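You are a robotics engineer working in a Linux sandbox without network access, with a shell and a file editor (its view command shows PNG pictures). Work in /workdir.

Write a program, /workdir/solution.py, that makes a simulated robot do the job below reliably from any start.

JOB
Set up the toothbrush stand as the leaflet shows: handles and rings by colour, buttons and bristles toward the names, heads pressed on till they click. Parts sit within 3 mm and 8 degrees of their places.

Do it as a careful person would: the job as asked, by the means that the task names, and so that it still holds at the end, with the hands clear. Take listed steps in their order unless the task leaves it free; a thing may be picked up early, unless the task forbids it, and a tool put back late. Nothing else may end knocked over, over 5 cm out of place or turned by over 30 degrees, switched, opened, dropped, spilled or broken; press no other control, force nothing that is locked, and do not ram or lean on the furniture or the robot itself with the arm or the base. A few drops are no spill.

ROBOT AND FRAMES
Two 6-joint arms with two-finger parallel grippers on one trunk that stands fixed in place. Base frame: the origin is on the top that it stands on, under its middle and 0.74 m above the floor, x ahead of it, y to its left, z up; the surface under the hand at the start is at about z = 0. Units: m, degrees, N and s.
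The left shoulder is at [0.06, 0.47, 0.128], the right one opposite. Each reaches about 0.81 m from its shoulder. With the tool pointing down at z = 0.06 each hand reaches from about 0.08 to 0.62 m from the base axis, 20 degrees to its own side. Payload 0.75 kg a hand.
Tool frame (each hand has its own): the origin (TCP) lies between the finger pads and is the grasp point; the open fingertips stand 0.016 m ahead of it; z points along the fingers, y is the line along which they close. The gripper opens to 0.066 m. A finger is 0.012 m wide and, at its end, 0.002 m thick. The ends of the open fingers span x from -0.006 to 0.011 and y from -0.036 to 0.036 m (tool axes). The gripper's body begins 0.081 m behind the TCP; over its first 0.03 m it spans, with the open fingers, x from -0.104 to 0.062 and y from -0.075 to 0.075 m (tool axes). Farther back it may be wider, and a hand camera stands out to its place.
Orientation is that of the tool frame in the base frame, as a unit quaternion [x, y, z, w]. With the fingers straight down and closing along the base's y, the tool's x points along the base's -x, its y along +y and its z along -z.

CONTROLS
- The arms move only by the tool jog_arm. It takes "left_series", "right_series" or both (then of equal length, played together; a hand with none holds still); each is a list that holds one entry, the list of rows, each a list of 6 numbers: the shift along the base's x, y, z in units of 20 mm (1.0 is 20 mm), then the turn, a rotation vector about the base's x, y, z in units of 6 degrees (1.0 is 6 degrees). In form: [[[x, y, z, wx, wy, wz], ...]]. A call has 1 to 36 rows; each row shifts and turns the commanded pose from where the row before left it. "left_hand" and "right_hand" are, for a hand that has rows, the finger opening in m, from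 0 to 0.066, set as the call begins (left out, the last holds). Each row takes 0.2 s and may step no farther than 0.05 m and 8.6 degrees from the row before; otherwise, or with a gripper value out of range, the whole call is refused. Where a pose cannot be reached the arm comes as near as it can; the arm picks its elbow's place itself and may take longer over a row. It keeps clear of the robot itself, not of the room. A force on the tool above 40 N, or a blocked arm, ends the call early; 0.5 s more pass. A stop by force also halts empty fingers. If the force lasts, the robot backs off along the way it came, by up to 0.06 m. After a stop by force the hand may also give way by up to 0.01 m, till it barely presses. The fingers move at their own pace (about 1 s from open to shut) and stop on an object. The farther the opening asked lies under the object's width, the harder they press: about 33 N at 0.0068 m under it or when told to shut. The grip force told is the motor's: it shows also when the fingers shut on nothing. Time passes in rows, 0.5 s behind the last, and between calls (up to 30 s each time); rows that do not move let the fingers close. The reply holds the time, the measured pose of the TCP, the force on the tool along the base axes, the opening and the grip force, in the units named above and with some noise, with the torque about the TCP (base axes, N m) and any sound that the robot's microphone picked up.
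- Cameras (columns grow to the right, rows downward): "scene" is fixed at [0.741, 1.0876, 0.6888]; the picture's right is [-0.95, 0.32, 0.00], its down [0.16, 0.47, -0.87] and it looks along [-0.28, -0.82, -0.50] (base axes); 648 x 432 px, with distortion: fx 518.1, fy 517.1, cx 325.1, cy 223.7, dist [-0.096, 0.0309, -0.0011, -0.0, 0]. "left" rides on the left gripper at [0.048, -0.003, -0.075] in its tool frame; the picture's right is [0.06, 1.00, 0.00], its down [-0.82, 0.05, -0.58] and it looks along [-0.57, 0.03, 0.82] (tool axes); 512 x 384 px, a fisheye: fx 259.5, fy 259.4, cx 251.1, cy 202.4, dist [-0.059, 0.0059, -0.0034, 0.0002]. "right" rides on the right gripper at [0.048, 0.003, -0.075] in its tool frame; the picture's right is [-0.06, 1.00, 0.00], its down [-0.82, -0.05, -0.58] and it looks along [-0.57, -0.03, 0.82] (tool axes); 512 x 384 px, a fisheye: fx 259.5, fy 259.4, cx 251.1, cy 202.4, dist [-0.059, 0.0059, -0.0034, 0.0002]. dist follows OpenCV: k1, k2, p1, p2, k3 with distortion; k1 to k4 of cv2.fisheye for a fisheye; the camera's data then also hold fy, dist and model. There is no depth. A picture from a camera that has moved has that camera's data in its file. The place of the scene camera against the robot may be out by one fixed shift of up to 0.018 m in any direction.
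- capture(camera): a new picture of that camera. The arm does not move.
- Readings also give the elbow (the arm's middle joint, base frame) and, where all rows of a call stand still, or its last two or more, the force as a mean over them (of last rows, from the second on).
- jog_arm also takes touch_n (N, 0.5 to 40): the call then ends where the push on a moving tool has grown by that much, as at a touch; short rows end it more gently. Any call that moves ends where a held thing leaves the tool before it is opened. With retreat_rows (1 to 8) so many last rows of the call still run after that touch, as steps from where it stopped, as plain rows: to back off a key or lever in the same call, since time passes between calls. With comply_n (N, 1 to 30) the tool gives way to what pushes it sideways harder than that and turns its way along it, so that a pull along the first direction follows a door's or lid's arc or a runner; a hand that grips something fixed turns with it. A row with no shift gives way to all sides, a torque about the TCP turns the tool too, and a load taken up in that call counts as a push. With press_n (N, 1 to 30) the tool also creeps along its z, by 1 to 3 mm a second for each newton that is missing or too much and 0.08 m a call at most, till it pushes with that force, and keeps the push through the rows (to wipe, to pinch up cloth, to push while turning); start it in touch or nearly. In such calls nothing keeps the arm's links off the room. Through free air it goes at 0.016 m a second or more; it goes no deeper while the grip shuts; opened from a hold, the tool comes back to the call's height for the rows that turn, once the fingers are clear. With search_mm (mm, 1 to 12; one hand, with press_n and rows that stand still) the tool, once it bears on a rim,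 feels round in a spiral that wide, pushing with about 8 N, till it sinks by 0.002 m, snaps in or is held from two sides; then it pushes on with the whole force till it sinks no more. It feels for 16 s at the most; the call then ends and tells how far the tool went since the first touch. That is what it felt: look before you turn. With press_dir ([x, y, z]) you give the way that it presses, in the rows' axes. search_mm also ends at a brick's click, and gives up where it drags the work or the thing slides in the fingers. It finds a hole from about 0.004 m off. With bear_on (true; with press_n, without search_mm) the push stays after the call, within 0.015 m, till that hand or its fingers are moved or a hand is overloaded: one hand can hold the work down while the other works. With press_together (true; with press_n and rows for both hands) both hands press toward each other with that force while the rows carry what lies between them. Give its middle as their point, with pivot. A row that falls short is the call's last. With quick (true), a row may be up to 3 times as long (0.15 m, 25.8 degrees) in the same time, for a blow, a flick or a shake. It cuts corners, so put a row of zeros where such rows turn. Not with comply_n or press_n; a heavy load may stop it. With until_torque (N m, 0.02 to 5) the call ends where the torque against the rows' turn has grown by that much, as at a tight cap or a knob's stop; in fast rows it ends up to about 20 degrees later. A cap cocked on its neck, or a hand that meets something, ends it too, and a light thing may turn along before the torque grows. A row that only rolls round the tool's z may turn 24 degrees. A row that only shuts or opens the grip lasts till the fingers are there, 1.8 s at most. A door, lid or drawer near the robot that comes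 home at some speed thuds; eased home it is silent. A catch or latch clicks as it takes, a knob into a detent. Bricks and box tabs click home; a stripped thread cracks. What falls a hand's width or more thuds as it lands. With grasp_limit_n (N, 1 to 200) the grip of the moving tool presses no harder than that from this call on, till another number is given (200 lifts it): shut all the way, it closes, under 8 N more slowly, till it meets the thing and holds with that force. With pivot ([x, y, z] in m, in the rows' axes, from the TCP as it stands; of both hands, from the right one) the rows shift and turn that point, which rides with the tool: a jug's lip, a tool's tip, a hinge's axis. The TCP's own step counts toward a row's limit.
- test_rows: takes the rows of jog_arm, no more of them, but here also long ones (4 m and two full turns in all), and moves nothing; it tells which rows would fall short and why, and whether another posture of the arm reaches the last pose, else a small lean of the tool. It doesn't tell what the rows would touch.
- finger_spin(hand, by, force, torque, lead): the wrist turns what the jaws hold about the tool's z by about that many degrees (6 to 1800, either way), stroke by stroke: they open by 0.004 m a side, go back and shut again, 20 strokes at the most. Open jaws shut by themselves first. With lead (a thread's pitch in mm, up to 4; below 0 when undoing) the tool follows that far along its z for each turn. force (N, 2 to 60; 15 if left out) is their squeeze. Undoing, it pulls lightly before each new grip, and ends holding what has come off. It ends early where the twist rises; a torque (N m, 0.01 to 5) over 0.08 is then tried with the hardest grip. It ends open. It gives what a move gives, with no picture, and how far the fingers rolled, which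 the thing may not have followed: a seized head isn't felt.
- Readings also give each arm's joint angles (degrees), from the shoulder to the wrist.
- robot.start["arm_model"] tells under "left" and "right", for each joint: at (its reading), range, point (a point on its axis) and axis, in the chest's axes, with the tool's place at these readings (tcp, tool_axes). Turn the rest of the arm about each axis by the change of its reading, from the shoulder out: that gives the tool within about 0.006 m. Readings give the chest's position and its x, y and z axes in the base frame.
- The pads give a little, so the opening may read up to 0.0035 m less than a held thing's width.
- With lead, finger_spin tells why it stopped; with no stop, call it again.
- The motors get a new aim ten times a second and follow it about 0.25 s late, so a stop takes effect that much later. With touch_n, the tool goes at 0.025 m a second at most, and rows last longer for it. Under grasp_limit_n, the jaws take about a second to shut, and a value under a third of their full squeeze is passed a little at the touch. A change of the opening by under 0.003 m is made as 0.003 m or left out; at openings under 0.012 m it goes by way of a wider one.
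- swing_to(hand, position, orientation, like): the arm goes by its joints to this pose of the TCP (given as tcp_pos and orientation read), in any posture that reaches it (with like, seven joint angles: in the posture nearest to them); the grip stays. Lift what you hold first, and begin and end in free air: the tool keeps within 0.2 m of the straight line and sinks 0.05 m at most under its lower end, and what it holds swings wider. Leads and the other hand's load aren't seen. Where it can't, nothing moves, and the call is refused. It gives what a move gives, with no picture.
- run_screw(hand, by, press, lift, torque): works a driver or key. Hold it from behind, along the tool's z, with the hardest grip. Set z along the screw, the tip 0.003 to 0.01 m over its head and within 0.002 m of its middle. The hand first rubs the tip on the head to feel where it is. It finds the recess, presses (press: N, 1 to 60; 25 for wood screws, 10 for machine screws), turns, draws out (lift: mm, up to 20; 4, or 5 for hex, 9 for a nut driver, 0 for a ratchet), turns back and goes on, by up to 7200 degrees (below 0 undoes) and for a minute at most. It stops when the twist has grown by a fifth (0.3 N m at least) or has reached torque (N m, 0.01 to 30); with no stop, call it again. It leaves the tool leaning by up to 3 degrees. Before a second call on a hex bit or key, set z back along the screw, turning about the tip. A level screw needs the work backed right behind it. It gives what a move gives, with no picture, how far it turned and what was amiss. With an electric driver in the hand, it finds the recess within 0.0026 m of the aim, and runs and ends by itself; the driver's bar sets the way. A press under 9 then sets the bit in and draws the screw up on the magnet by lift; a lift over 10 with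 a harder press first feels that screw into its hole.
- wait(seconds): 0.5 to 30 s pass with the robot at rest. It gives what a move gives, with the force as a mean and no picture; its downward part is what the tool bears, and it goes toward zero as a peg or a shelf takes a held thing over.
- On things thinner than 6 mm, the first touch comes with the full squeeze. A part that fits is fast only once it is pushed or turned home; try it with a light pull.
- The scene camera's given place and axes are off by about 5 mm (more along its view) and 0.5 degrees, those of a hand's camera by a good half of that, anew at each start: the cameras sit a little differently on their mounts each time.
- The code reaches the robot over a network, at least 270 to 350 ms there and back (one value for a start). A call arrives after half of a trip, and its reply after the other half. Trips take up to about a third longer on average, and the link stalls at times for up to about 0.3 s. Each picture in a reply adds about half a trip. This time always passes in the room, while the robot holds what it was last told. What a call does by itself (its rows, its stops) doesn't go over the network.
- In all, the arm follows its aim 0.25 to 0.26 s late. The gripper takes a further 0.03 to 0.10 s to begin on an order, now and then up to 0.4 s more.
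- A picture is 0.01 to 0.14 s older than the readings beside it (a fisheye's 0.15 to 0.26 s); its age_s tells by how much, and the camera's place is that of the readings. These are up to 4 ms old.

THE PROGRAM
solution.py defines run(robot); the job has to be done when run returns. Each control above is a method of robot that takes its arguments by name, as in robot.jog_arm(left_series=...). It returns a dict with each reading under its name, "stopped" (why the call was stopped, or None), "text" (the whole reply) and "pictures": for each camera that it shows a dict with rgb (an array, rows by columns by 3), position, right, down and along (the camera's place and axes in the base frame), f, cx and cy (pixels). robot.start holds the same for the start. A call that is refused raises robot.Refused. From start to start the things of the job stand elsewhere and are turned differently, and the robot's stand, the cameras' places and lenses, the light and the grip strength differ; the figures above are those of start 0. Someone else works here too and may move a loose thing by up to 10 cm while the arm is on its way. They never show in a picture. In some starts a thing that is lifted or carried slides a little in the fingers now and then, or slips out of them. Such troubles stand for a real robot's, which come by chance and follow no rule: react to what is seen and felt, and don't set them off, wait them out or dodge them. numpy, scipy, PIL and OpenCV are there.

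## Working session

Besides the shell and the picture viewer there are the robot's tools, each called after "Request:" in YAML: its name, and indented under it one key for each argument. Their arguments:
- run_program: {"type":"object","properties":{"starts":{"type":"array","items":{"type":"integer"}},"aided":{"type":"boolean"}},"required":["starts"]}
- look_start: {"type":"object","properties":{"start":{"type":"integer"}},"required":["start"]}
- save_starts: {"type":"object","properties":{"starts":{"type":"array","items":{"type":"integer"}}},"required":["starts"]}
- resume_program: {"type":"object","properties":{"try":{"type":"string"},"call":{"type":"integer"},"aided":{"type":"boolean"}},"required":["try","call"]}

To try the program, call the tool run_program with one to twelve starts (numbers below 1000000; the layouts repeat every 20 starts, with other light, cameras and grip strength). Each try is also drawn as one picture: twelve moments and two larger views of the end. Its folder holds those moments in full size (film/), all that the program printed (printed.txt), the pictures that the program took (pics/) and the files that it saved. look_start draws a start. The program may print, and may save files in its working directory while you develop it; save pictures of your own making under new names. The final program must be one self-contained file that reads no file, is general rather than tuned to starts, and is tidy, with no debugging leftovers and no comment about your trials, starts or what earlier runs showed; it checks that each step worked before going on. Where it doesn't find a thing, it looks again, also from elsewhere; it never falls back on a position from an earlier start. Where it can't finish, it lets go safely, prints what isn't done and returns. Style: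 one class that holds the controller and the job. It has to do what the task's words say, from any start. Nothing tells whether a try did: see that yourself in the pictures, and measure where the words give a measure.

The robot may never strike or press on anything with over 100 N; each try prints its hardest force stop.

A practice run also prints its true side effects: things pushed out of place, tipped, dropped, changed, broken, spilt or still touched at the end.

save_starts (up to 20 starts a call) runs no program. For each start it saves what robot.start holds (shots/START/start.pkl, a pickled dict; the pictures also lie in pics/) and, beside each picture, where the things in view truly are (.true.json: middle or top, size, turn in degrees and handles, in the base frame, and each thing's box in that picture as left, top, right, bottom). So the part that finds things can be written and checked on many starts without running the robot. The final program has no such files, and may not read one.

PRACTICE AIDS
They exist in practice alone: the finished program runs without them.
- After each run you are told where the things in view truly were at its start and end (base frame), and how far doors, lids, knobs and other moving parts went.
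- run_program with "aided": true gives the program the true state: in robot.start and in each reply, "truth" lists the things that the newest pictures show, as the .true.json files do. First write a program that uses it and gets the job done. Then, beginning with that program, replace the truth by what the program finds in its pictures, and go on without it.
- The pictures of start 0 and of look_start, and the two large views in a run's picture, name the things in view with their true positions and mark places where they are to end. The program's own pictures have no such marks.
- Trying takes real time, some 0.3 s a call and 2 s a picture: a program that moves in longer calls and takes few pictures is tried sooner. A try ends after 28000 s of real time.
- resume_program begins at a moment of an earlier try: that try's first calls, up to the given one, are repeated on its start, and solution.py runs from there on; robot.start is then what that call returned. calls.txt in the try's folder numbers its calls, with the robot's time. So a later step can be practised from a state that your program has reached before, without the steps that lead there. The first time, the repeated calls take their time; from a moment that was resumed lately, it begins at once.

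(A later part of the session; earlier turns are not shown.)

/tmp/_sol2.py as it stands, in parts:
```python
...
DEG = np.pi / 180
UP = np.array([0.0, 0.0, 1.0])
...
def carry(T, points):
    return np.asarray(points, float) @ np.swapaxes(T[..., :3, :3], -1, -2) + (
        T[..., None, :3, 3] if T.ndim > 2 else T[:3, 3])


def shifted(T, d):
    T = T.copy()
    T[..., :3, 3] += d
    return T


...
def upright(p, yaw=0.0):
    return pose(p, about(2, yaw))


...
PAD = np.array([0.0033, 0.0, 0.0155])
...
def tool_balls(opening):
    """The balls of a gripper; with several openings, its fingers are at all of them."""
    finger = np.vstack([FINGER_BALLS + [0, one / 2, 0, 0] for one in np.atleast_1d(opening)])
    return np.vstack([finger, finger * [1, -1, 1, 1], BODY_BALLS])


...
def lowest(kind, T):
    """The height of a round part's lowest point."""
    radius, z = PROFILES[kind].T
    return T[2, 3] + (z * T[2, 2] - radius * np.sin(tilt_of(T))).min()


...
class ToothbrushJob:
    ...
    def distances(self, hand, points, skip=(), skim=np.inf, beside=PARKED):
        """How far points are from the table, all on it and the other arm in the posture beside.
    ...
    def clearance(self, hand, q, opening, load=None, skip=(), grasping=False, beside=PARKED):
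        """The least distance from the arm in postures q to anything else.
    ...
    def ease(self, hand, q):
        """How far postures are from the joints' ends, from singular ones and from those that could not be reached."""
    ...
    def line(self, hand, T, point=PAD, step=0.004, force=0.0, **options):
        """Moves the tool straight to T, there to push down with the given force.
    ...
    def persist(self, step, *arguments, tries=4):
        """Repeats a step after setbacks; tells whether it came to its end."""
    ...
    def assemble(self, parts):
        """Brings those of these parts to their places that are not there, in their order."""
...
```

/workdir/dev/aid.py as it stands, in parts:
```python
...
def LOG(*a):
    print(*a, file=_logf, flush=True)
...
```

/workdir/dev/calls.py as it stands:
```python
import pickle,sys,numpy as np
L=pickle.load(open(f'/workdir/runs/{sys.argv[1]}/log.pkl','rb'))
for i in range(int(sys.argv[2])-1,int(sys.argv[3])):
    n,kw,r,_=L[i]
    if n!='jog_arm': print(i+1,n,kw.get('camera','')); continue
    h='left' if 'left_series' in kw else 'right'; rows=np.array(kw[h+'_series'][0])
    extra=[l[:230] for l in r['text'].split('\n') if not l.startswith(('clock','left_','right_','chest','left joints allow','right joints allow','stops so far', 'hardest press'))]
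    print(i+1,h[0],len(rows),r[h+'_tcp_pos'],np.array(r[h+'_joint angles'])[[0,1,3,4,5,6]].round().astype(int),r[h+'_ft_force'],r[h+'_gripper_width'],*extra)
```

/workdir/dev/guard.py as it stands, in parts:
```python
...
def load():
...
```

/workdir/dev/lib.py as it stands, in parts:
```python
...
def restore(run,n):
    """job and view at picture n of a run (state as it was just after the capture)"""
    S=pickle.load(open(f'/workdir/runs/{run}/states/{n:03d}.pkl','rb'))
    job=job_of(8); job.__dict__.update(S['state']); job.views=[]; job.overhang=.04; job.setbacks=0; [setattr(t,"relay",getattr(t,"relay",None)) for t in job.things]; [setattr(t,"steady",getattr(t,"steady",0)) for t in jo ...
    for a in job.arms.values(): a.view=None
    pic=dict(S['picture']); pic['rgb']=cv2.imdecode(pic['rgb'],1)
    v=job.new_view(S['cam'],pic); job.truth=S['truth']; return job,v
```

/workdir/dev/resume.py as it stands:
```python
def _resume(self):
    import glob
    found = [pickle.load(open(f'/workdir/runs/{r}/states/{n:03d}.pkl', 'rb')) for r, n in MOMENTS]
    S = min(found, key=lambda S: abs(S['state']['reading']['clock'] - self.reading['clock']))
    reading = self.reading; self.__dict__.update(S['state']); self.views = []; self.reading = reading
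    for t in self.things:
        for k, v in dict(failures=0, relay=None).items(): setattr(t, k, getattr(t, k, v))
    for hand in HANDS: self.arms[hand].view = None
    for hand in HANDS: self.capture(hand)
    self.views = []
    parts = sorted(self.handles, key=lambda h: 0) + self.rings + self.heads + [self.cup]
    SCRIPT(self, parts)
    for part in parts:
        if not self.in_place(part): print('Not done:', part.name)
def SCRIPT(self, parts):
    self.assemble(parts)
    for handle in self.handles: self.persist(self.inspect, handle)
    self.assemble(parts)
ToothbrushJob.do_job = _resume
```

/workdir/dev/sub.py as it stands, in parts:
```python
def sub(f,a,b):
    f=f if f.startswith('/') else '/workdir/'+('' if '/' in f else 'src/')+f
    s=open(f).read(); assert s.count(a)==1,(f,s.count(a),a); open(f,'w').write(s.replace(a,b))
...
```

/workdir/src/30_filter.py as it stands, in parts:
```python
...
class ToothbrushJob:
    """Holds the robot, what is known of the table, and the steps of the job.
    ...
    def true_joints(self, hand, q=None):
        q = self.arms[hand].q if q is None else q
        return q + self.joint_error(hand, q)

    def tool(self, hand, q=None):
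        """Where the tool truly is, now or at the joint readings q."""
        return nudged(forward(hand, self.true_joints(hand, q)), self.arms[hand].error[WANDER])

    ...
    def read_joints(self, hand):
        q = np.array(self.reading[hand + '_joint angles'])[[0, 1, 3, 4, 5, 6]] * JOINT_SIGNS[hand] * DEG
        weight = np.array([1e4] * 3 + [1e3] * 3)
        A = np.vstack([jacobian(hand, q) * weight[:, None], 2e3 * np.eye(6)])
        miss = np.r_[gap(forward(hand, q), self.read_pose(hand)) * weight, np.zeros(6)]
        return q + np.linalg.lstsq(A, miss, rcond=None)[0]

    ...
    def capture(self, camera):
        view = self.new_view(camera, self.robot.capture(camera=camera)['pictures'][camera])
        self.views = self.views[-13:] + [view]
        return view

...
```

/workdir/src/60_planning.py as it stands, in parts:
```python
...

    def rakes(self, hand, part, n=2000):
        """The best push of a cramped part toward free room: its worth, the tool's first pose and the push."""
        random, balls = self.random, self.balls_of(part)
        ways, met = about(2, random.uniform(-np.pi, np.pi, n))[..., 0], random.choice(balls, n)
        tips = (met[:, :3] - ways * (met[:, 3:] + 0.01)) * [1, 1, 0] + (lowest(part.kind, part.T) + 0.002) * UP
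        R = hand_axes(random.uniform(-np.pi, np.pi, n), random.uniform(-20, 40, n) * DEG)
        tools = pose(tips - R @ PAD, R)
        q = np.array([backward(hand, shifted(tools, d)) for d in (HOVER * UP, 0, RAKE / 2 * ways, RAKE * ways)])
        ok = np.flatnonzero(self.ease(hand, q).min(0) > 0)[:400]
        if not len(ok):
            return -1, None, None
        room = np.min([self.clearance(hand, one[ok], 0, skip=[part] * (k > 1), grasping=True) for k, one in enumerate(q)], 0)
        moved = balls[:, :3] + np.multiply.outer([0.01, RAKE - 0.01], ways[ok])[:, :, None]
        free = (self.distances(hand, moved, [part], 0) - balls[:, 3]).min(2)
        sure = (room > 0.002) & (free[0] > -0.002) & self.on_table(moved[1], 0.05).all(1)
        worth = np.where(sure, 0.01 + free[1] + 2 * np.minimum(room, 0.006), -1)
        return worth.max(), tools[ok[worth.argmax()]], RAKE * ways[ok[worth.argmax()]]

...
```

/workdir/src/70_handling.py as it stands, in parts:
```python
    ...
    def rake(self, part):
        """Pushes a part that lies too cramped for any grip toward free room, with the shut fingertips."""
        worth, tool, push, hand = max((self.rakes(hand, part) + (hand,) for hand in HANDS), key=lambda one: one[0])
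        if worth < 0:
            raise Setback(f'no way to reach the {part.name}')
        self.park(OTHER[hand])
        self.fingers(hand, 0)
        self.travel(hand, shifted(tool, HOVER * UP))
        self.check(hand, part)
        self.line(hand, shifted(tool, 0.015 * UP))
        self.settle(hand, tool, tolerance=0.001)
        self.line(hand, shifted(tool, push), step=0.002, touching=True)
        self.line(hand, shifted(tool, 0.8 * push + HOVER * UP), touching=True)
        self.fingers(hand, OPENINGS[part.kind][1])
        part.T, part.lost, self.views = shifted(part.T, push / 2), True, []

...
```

```bash
cd /workdir; sed -n 1,75p runs/031_start171/trace.txt | cut -c1-210; grep -n "SETBACK\|TEXT" runs/031_start171/trace.txt | cut -c1-300
```

```text
2 [883s] bring head1
2 [883s] study head1
   #3 r stan:F(0.30,1.00,0.99,104,7)e[-8,0,0]y-1 boar:T head1:F(0.73,0.99,0.74,93,7)e[-9,-1,-1]y164t92/91
   in_place head1 False [ 204.1 -132.4   91.8  148.4] 0 e[-9,-1,-1]y164t92/91
SETBACK 4 no way to handle the head
4 [886s] recover
4 [886s] bring head1
4 [886s] study head1
   in_place head1 False [ 204.1 -132.4   91.8  148.4] 0 e[-9,-1,-1]y164t92/91
SETBACK 4 no way to handle the head
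4 [886s] recover
4 [886s] bring head1
4 [886s] study head1
   in_place head1 False [ 204.1 -132.4   91.8  148.4] 0 e[-9,-1,-1]y164t92/91
SETBACK 4 no way to handle the head
4 [886s] recover
4 [886s] bring head1
4 [886s] study head1
   in_place head1 False [ 204.1 -132.4   91.8  148.4] 0 e[-9,-1,-1]y164t92/91
   shut 0.0 20.4
   #4 r stan:F(0.43,1.00,1.00,132,6)e[-8,1,0]y-1 boar:F head1:F(0.55,0.94,0.65,61,12)e[-9,-1,-1]y165t91/91 head2:F
   TEXT 10 ['stopped in row 18 (right hand): the force on the tool passed its limit at 50 N (the readings are from after the stop); the commanded pose is now the measured one']
SETBACK 10 the right arm was stopped: stopped in row 18 (right hand): the force on the tool passed its limit at 50 N (the readings are from after the stop); the commanded pose is now the measured one
10 [895s] recover
11 [896s] bring head1
11 [896s] study head1
   in_place head1 False [ 204.4 -132.6   91.2  149.9] 0 e[-9,-1,-1]y164t91/91
   shut 0.0 0.1
   #5 r stan:F(0.20,1.00,1.00,94,4)e[-7,1,0]y-1 boar:T head3:F head1:F(0.53,0.99,0.76,69,5)e[-9,0,-1]y164t91/91
   find head1 True 1 score 0.76 [ 0.224 -0.173  0.   ] e[-12,15,34]y69t0/91
22 [910s] study head1
   #7 r boar:F head1:T(1.00,0.82,0.46,30,-1)e[-12,15,34]y69t0/91 head2:F
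   #8 r stan:F(0.26,0.95,1.00,101,3)e[-8,1,0]y-1 boar:F head1:T(1.00,0.65,0.43,36,-1)e[-12,15,34]y69t0/91
   find head1 True 2 score 0.91 [ 0.225 -0.151  0.007] e[-10,-1,1]y-176t90/91
   face_head 0.02 e[-10,0,-2]y-177t93/91
   in_place head1 False [ 211.  -133.2   93.1 -173.2] 0 e[-10,0,-2]y-177t93/91
   plan head1 right relay [ 0.47 -0.54] pitch -45 w 0.0105 worth -1.40
26 [934s] pick head1 
   #9 r stan:F(0.49,1.00,1.00,150,3)e[-8,1,0]y-1 bloc:T head1:F(0.43,1.00,1.00,47,4)e[-10,0,-1]y-177t93/91
   #10 r stan:F(0.34,0.97,0.99,112,3)e[-8,1,0]y-1 bloc:T head1:F(0.70,1.00,0.96,109,3)e[-10,0,-1]y-177t94/91
   #11 r bloc:T head1:F(1.00,0.99,0.84,137,12)e[-10,0,0]y-177t94/91
   shut 0.0078 26.4
   #12 r stan:F(0.23,1.00,1.00,91,0)e[-8,1,0]y-1 head1*:T(0.66,0.93,0.55,47,-1)e[-10,-4,0]y156t94/91q0.44/0.51
   plan head1* right relay [ 0.45 -0.53] pitch -48 w None worth 0.10
42 [970s] set_down head1* 
   #13 r boar:T cup:F head1*:F(0.87,0.65)e[-14,-3,3]y-0t3/3q0.45/0.49 head1*:-5~2.0
   #14 l head1*:F(0.52,0.48,0.88,22,4)e[-11,-1,1]y-0t3/3q0.81/0.00 head2:F
   #15 r cup:F head1*:H()e[-12,-1,2]y-1
56 [1020s] let_go head1*  
   shut 0.0087 3.1
   #16 r cup:F head1:F head1:-1~2.0
61 [1026s] study head1
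   #17 r head1:F(0.88,1.19)e[-14,-3,0]y-1 head1:+1~2.0
   in_place head1 False [ 648.5 -140.4    0.2  142.7] 3 e[-14,-3,0]y-1
   plan head1 right final pitch 50 w 0.011 worth 1.38
63 [1029s] pick head1 
   #18 r boar:F head1:F(0.65,0.97,0.74,67,2)e[-14,-3,0]y-1
   #19 r boar:T head1:F(0.91,0.91,0.88,148,3)e[-14,-3,0]y-1
   shut 0.0099 25.9
   #20 r head1*:F(0.83,0.98,0.91,110,0)e[-13,-3,0]y-3q0.85/0.00
   plan head1* right final pitch 50 w None worth 1.41
78 [1051s] fit_in head1* 
   #21 r stan:F(0.30,1.00,1.00,101,6)e[-8,1,0]y-1 leaf:T boar:F bloc:T thand:F bhand:F(0.45,0.82,0.76,73,3)e[-6,1,0]y0 phand:F yhand:F tring:F bring:F pring:F yring:F head1*:F(0.65,0.99,0.84,102,1)e[-6,2,-1]y-4
   #22 r stan:T(0.00,0.00)e[-8,1,0]y-1 leaf:T boar:T bhand:F(0.23,0.96,0.81,63,2)e[-6,1,0]y0 phand:F head1*:F(0.74,0.99,0.91,111,0)e[-5,2,-1]y2t50/50q0.71/0.00 head0:F
   #23 r leaf:T bhand:H(0.00,0.00)e[-6,1,0]y0 head1*:F(0.59,1.00,0.76,92,5)e[-6,1,-1]y-3q0.60/0.00 head0:F
   #24 l leaf:T boar:F bhand:H(0.00,0.00)e[-6,1,0]y0 head1*:F(0.42,1.00,0.88,73,0)e[-6,1,-1]y-3q0.86/0.00 head0:F
93 [1116s] feel_in head1* 
   #25 r leaf:T boar:T bhand:H(0.00,0.00)e[-6,1,0]y0 head1*:H()e[-6,1,0]y-3 head0:F
      98 touch F0 aside [1.1 1.9] above 18.9 lean 0.8 yaw -0.7 miss [1.1 1.8 4.4] [-1.7, 13.0, 8.7] 0.0099
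      99 touch F0 aside [1.3 2.1] above 21.7 lean 1.0 yaw -0.8 miss [ 0.1  0.2 -2.8] [0.0, 2.4, -4.8] 0.0099
   #26 r leaf:T boar:T bhand:H(0.00,0.00)e[-6,1,0]y0 head1*:H()e[-6,1,0]y-2 head0:F
      103 touch F0 aside [ 0.  -0.4] above 13.1 lean 0.7 yaw -0.7 miss [ 0.1 -0.2 -1.4] [1.0, -2.7, -2.0] 0.0099
      104 touch F0 aside [ 0.9 -1.8] above 11.6 lean 0.8 yaw -1.1 miss [ 0.9 -1.3  5.5] [1.6, -13.7, -1.2] 0.0099
      105 touch F0 aside [ 2.3 -0.6] above 11.5 lean 1.2 yaw -0.7 miss [ 2.3 -0.1  6.9] [-0.6, 9.4, 6.1] 0.0099
   #27 r leaf:T boar:T bhand:H(0.00,0.00)e[-7,1,0]y0 head1*:H()e[-7,1,0]y-2 head0:F
5:SETBACK 4 no way to handle the head
10:SETBACK 4 no way to handle the head
15:SETBACK 4 no way to handle the head
22:   TEXT 10 ['stopped in row 18 (right hand): the force on the tool passed its limit at 50 N (the readings are from after the stop); the commanded pose is now the measured one']
23:SETBACK 10 the right arm was stopped: stopped in row 18 (right hand): the force on the tool passed its limit at 50 N (the readings are from after the stop); the commanded pose is now the measured one
82:   TEXT 112 ['heard: snap']
121:   TEXT 164 ['heard: snap']
160:   TEXT 211 ['heard: snap']
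```

```bash
cd /workdir && python3 dev/calls.py 031_start171 4 22; cat > /tmp/c7.py <<'EOF'
exec(open('/workdir/dev/lib.py').read())
run='031_start171'
L=pickle.load(open(f'/workdir/runs/{run}/log.pkl','rb'))
for pic,calls in ((4,(7,8,9,10)),(5,range(14,21))):
    job,v=restore(run,pic); h='right'
    for c in calls:
        job.reading=L[c-1][2]
        if L[c-1][0]!='jog_arm': continue
        job.arms[h].q=job.read_joints(h); T=job.tool(h)
        tb=tool_balls(0); P=carry(T,tb[:,:3]); d=job.distances(h,P,[job.heads[1]])-tb[:,3]
        print(c,carry(T,PAD).round(4),T[:3,2].round(2),'room',d.min().round(4),tb[d.argmin()]*1e3,P[d.argmin()].round(3),'self',job.clearance(h,job.true_joints(h),0,skip=[job.heads[1]],grasping=True).round(4))
EOF
OMP_NUM_THREADS=1 python3 /tmp/c7.py
```

```text
4 capture right
5 r 6 [0.1839, -0.1956, 0.0609] [ 81 -14 149 -60  27  92] [-1.3, -0.2, 0.9] 0.0
6 r 13 [0.1541, -0.1981, 0.0651] [ 90 -14 147 -53  36  98] [0.5, 1.3, 1.4] 0.0
7 capture right
8 r 11 [0.1497, -0.2006, 0.0349] [ 90  -9 150 -60  31 108] [0.4, 0.2, 2.3] 0.0
9 r 8 [0.1484, -0.1992, 0.0188] [ 90  -5 150 -64  29 113] [-2.9, -6.3, 11.1] 0.0
10 r 24 [0.158, -0.1946, 0.0192] [ 86  -5 150 -67  25 110] [0.8, 3.2, -2.0] 0.0001 stopped in row 18 (right hand): the force on the tool passed its limit at 50 N (the readings are from after the stop); the commanded pose is now the measured one
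11 r 5 [0.1599, -0.1898, 0.0542] [ 86 -12 148 -55  29  96] [-0.1, -0.2, -5.3] 0.0
12 r 6 [0.1598, -0.1898, 0.0542] [ 86 -12 148 -55  29  96] [-0.4, -0.3, -5.1] 0.0
13 r 18 [0.1808, -0.1922, 0.0641] [ 69  -3 128  -6  52  86] [-2.8, -5.3, -0.6] 0.0
14 capture right
15 r 11 [0.1805, -0.1907, 0.0342] [ 70   0 130  -6  46  87] [1.1, 1.2, 2.5] 0.0
16 r 7 [0.1811, -0.1886, 0.0199] [ 70   3 130  -6  44  87] [0.1, -0.3, 2.7] 0.0
17 r 3 [0.1806, -0.1903, 0.0196] [ 70   3 130  -6  44  87] [0.3, -0.5, -0.7] 0.0
18 r 24 [0.2205, -0.191, 0.0192] [ 62   6 127  -5  44  79] [-4.2, -4.5, 0.9] 0.0
19 r 15 [0.2131, -0.1913, 0.0625] [ 64  -1 125  -5  52  80] [0.4, -0.3, -4.5] 0.0
20 r 6 [0.2128, -0.1912, 0.0634] [ 64  -1 125  -5  52  80] [-0.1, -0.5, -4.9] 0.021
21 r 11 [0.265, -0.2036, 0.1805] [ 51 -12 114   2  64  55] [-0.2, 1.0, -4.2] 0.021
22 capture right
8 [ 0.1685 -0.2154  0.0185] [ 0.49  0.26 -0.83] room 0.0166 [ 6.2 -2.  13.5  2. ] [ 0.166 -0.219  0.019] self [0.0302]
9 [ 0.1683 -0.2137  0.0033] [ 0.48  0.24 -0.84] room 0.0014 [ 6.2  2.  13.5  2. ] [ 0.164 -0.214  0.003] self [0.0227]
10 [ 0.1781 -0.2082  0.0036] [ 0.46  0.29 -0.84] room 0.0017 [ 6.2 -2.  13.5  2. ] [ 0.176 -0.212  0.004] self [0.0197]
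15 [ 0.1733 -0.204   0.0176] [ 0.03 -0.01 -1.  ] room 0.0145 [ 7.   6.  -2.   4.5] [ 0.171 -0.197  0.035] self [0.018]
16 [ 0.1742 -0.2024  0.0036] [ 0.03 -0.02 -1.  ] room 0.0035 [ 6.2  2.  13.5  2. ] [ 0.172 -0.2    0.005] self [0.0066]
17 [ 0.1735 -0.2042  0.0035] [ 0.03 -0.03 -1.  ] room 0.0034 [ 6.2  2.  13.5  2. ] [ 0.171 -0.201  0.005] self [0.0082]
18 [ 0.2119 -0.204   0.0029] [ 0.02 -0.02 -1.  ] room 0.0028 [ 6.2  2.  13.5  2. ] [ 0.21  -0.201  0.005] self [0.0226]
19 [ 0.2037 -0.2036  0.0462] [ 0.02 -0.01 -1.  ] room 0.0302 [ 6.2  2.  13.5  2. ] [ 0.201 -0.201  0.048] self [0.0533]
20 [ 0.2034 -0.2033  0.0472] [ 0.02 -0.01 -1.  ] room 0.0304 [ 6.2  2.  13.5  2. ] [ 0.201 -0.201  0.049] self [0.0542]
```

```bash
cd /workdir && cat > /tmp/e4.py <<'EOF'
exec(open('/workdir/dev/sub.py').read())
sub('60_planning.py',"(lowest(part.kind, part.T) + 0.002) * UP","(lowest(part.kind, part.T) + 0.005) * UP")
sub('60_planning.py',"""        ok = np.flatnonzero(self.ease(hand, q).min(0) > 0)[:400]
""","""        trailing = (R[..., 2] * ways).sum(1) < 0.1
        ok = np.flatnonzero(trailing & (self.ease(hand, q).min(0) > 0))[:400]
""")
sub('60_planning.py',"def rakes(self, hand, part, n=2000)","def rakes(self, hand, part, n=3000)")
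sub('70_handling.py',"self.line(hand, shifted(tool, push), step=0.002, touching=True)","self.line(hand, shifted(tool, push), step=0.002, touching=True, touch_n=20)")
EOF
python3 /tmp/e4.py; cat > dev/moments.py <<'EOF'
MOMENTS = [('030_start177', 321)]
FAKE = [0]
_goal = ToothbrushJob.goal
ToothbrushJob.goal = lambda self, part: _goal(self, part) @ upright((0, 0, 0), FAKE[0] * DEG)
def SCRIPT(self, parts):
    for fake in (0, 8, 0):
        FAKE[0] = fake
        self.assemble(parts)
        for handle in self.handles: self.persist(self.inspect, handle)
        self.assemble(parts)
        self.persist(self.park, 'left'); self.persist(self.park, 'right'); self.capture('scene')
        LOG('RESULT', fake, [(t['name'][:12], t['centre'][1], t['yaw']) for t in self.robot.last_truth if 'brush' in t['name']])
EOF
dev/build.sh dev/aid.py dev/trace.py dev/resume.py dev/moments.py
```

```text
2776 solution.py
```

Request:
resume_program:
  try: "030_start177"
  call: 1134
  aided: true

```text
start 177: the program ran to its end; ended at 4357 s after 362 calls; force stops 0; side effects: none; picture: runs/032_start177/film.png
truly, at the start (base frame, m): toothbrush stand middle [0.384, -0.036, 0.015], turned 88.0 degrees; teal brush handle middle [0.423, -0.306, 0.08], turned 89.0 degrees; teal marker ring middle [0.487, 0.095, 0.004], turned 141.0 degrees; blue brush handle middle [0.54, -0.278, 0.08], turned 112.0 degrees; blue marker ring middle [0.298, 0.168, 0.004], turned 169.0 degrees; pink brush handle middle [0.364, -0.32, 0.08], turned 97.0 degrees; pink marker ring middle [0.49, 0.154, 0.004], turned -121.0 degrees; yellow brush handle middle [0.481, -0.292, 0.08], turned 119.0 degrees; yellow marker ring middle [0.34, 0.262, 0.016], turned -18.0 degrees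; green rinse cup middle [0.315, 0.458, 0.038], turned 43.0 degrees; fresh brush head middle [0.501, 0.3, 0.052], turned 87.0 degrees; fresh brush head middle [0.441, 0.304, 0.052], turned 87.0 degrees; fresh brush head middle [0.381, 0.308, 0.052], turned 87.0 degrees; fresh brush head middle [0.321, 0.311, 0.052], turned 87.0 degrees; leaflet middle [0.186, -0.125, 0.133], turned 88.0 degrees; peg board middle [0.407, 0.278, 0.014], turned 87.0 degrees
truly, at the end (base frame, m): toothbrush stand middle [0.384, -0.036, 0.015], turned 88.0 degrees; teal brush handle middle [0.381, -0.161, 0.084], turned 89.0 degrees; teal marker ring middle [0.381, -0.161, 0.132], turned 59.0 degrees; blue brush handle middle [0.383, -0.107, 0.084], turned 86.0 degrees; blue marker ring middle [0.382, -0.107, 0.132], turned -62.0 degrees; pink brush handle middle [0.384, -0.051, 0.084], turned 88.0 degrees; pink marker ring middle [0.384, -0.05, 0.132], turned 157.0 degrees; yellow brush handle middle [0.386, 0.003, 0.084], turned 89.0 degrees; yellow marker ring middle [0.386, 0.003, 0.132], turned -163.0 degrees; green rinse cup middle [0.388, 0.075, 0.048], turned -139.0 degrees; fresh brush head middle [0.383, -0.161, 0.178], turned 90.0 degrees; fresh brush head middle [0.385, -0.107, 0.178], turned 92.0 degrees; fresh brush head middle [0.388, 0.003, 0.178], turned 87.0 degrees; fresh brush head middle [0.386, -0.051, 0.178], turned 88.0 degrees
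358 120 2730s []
```

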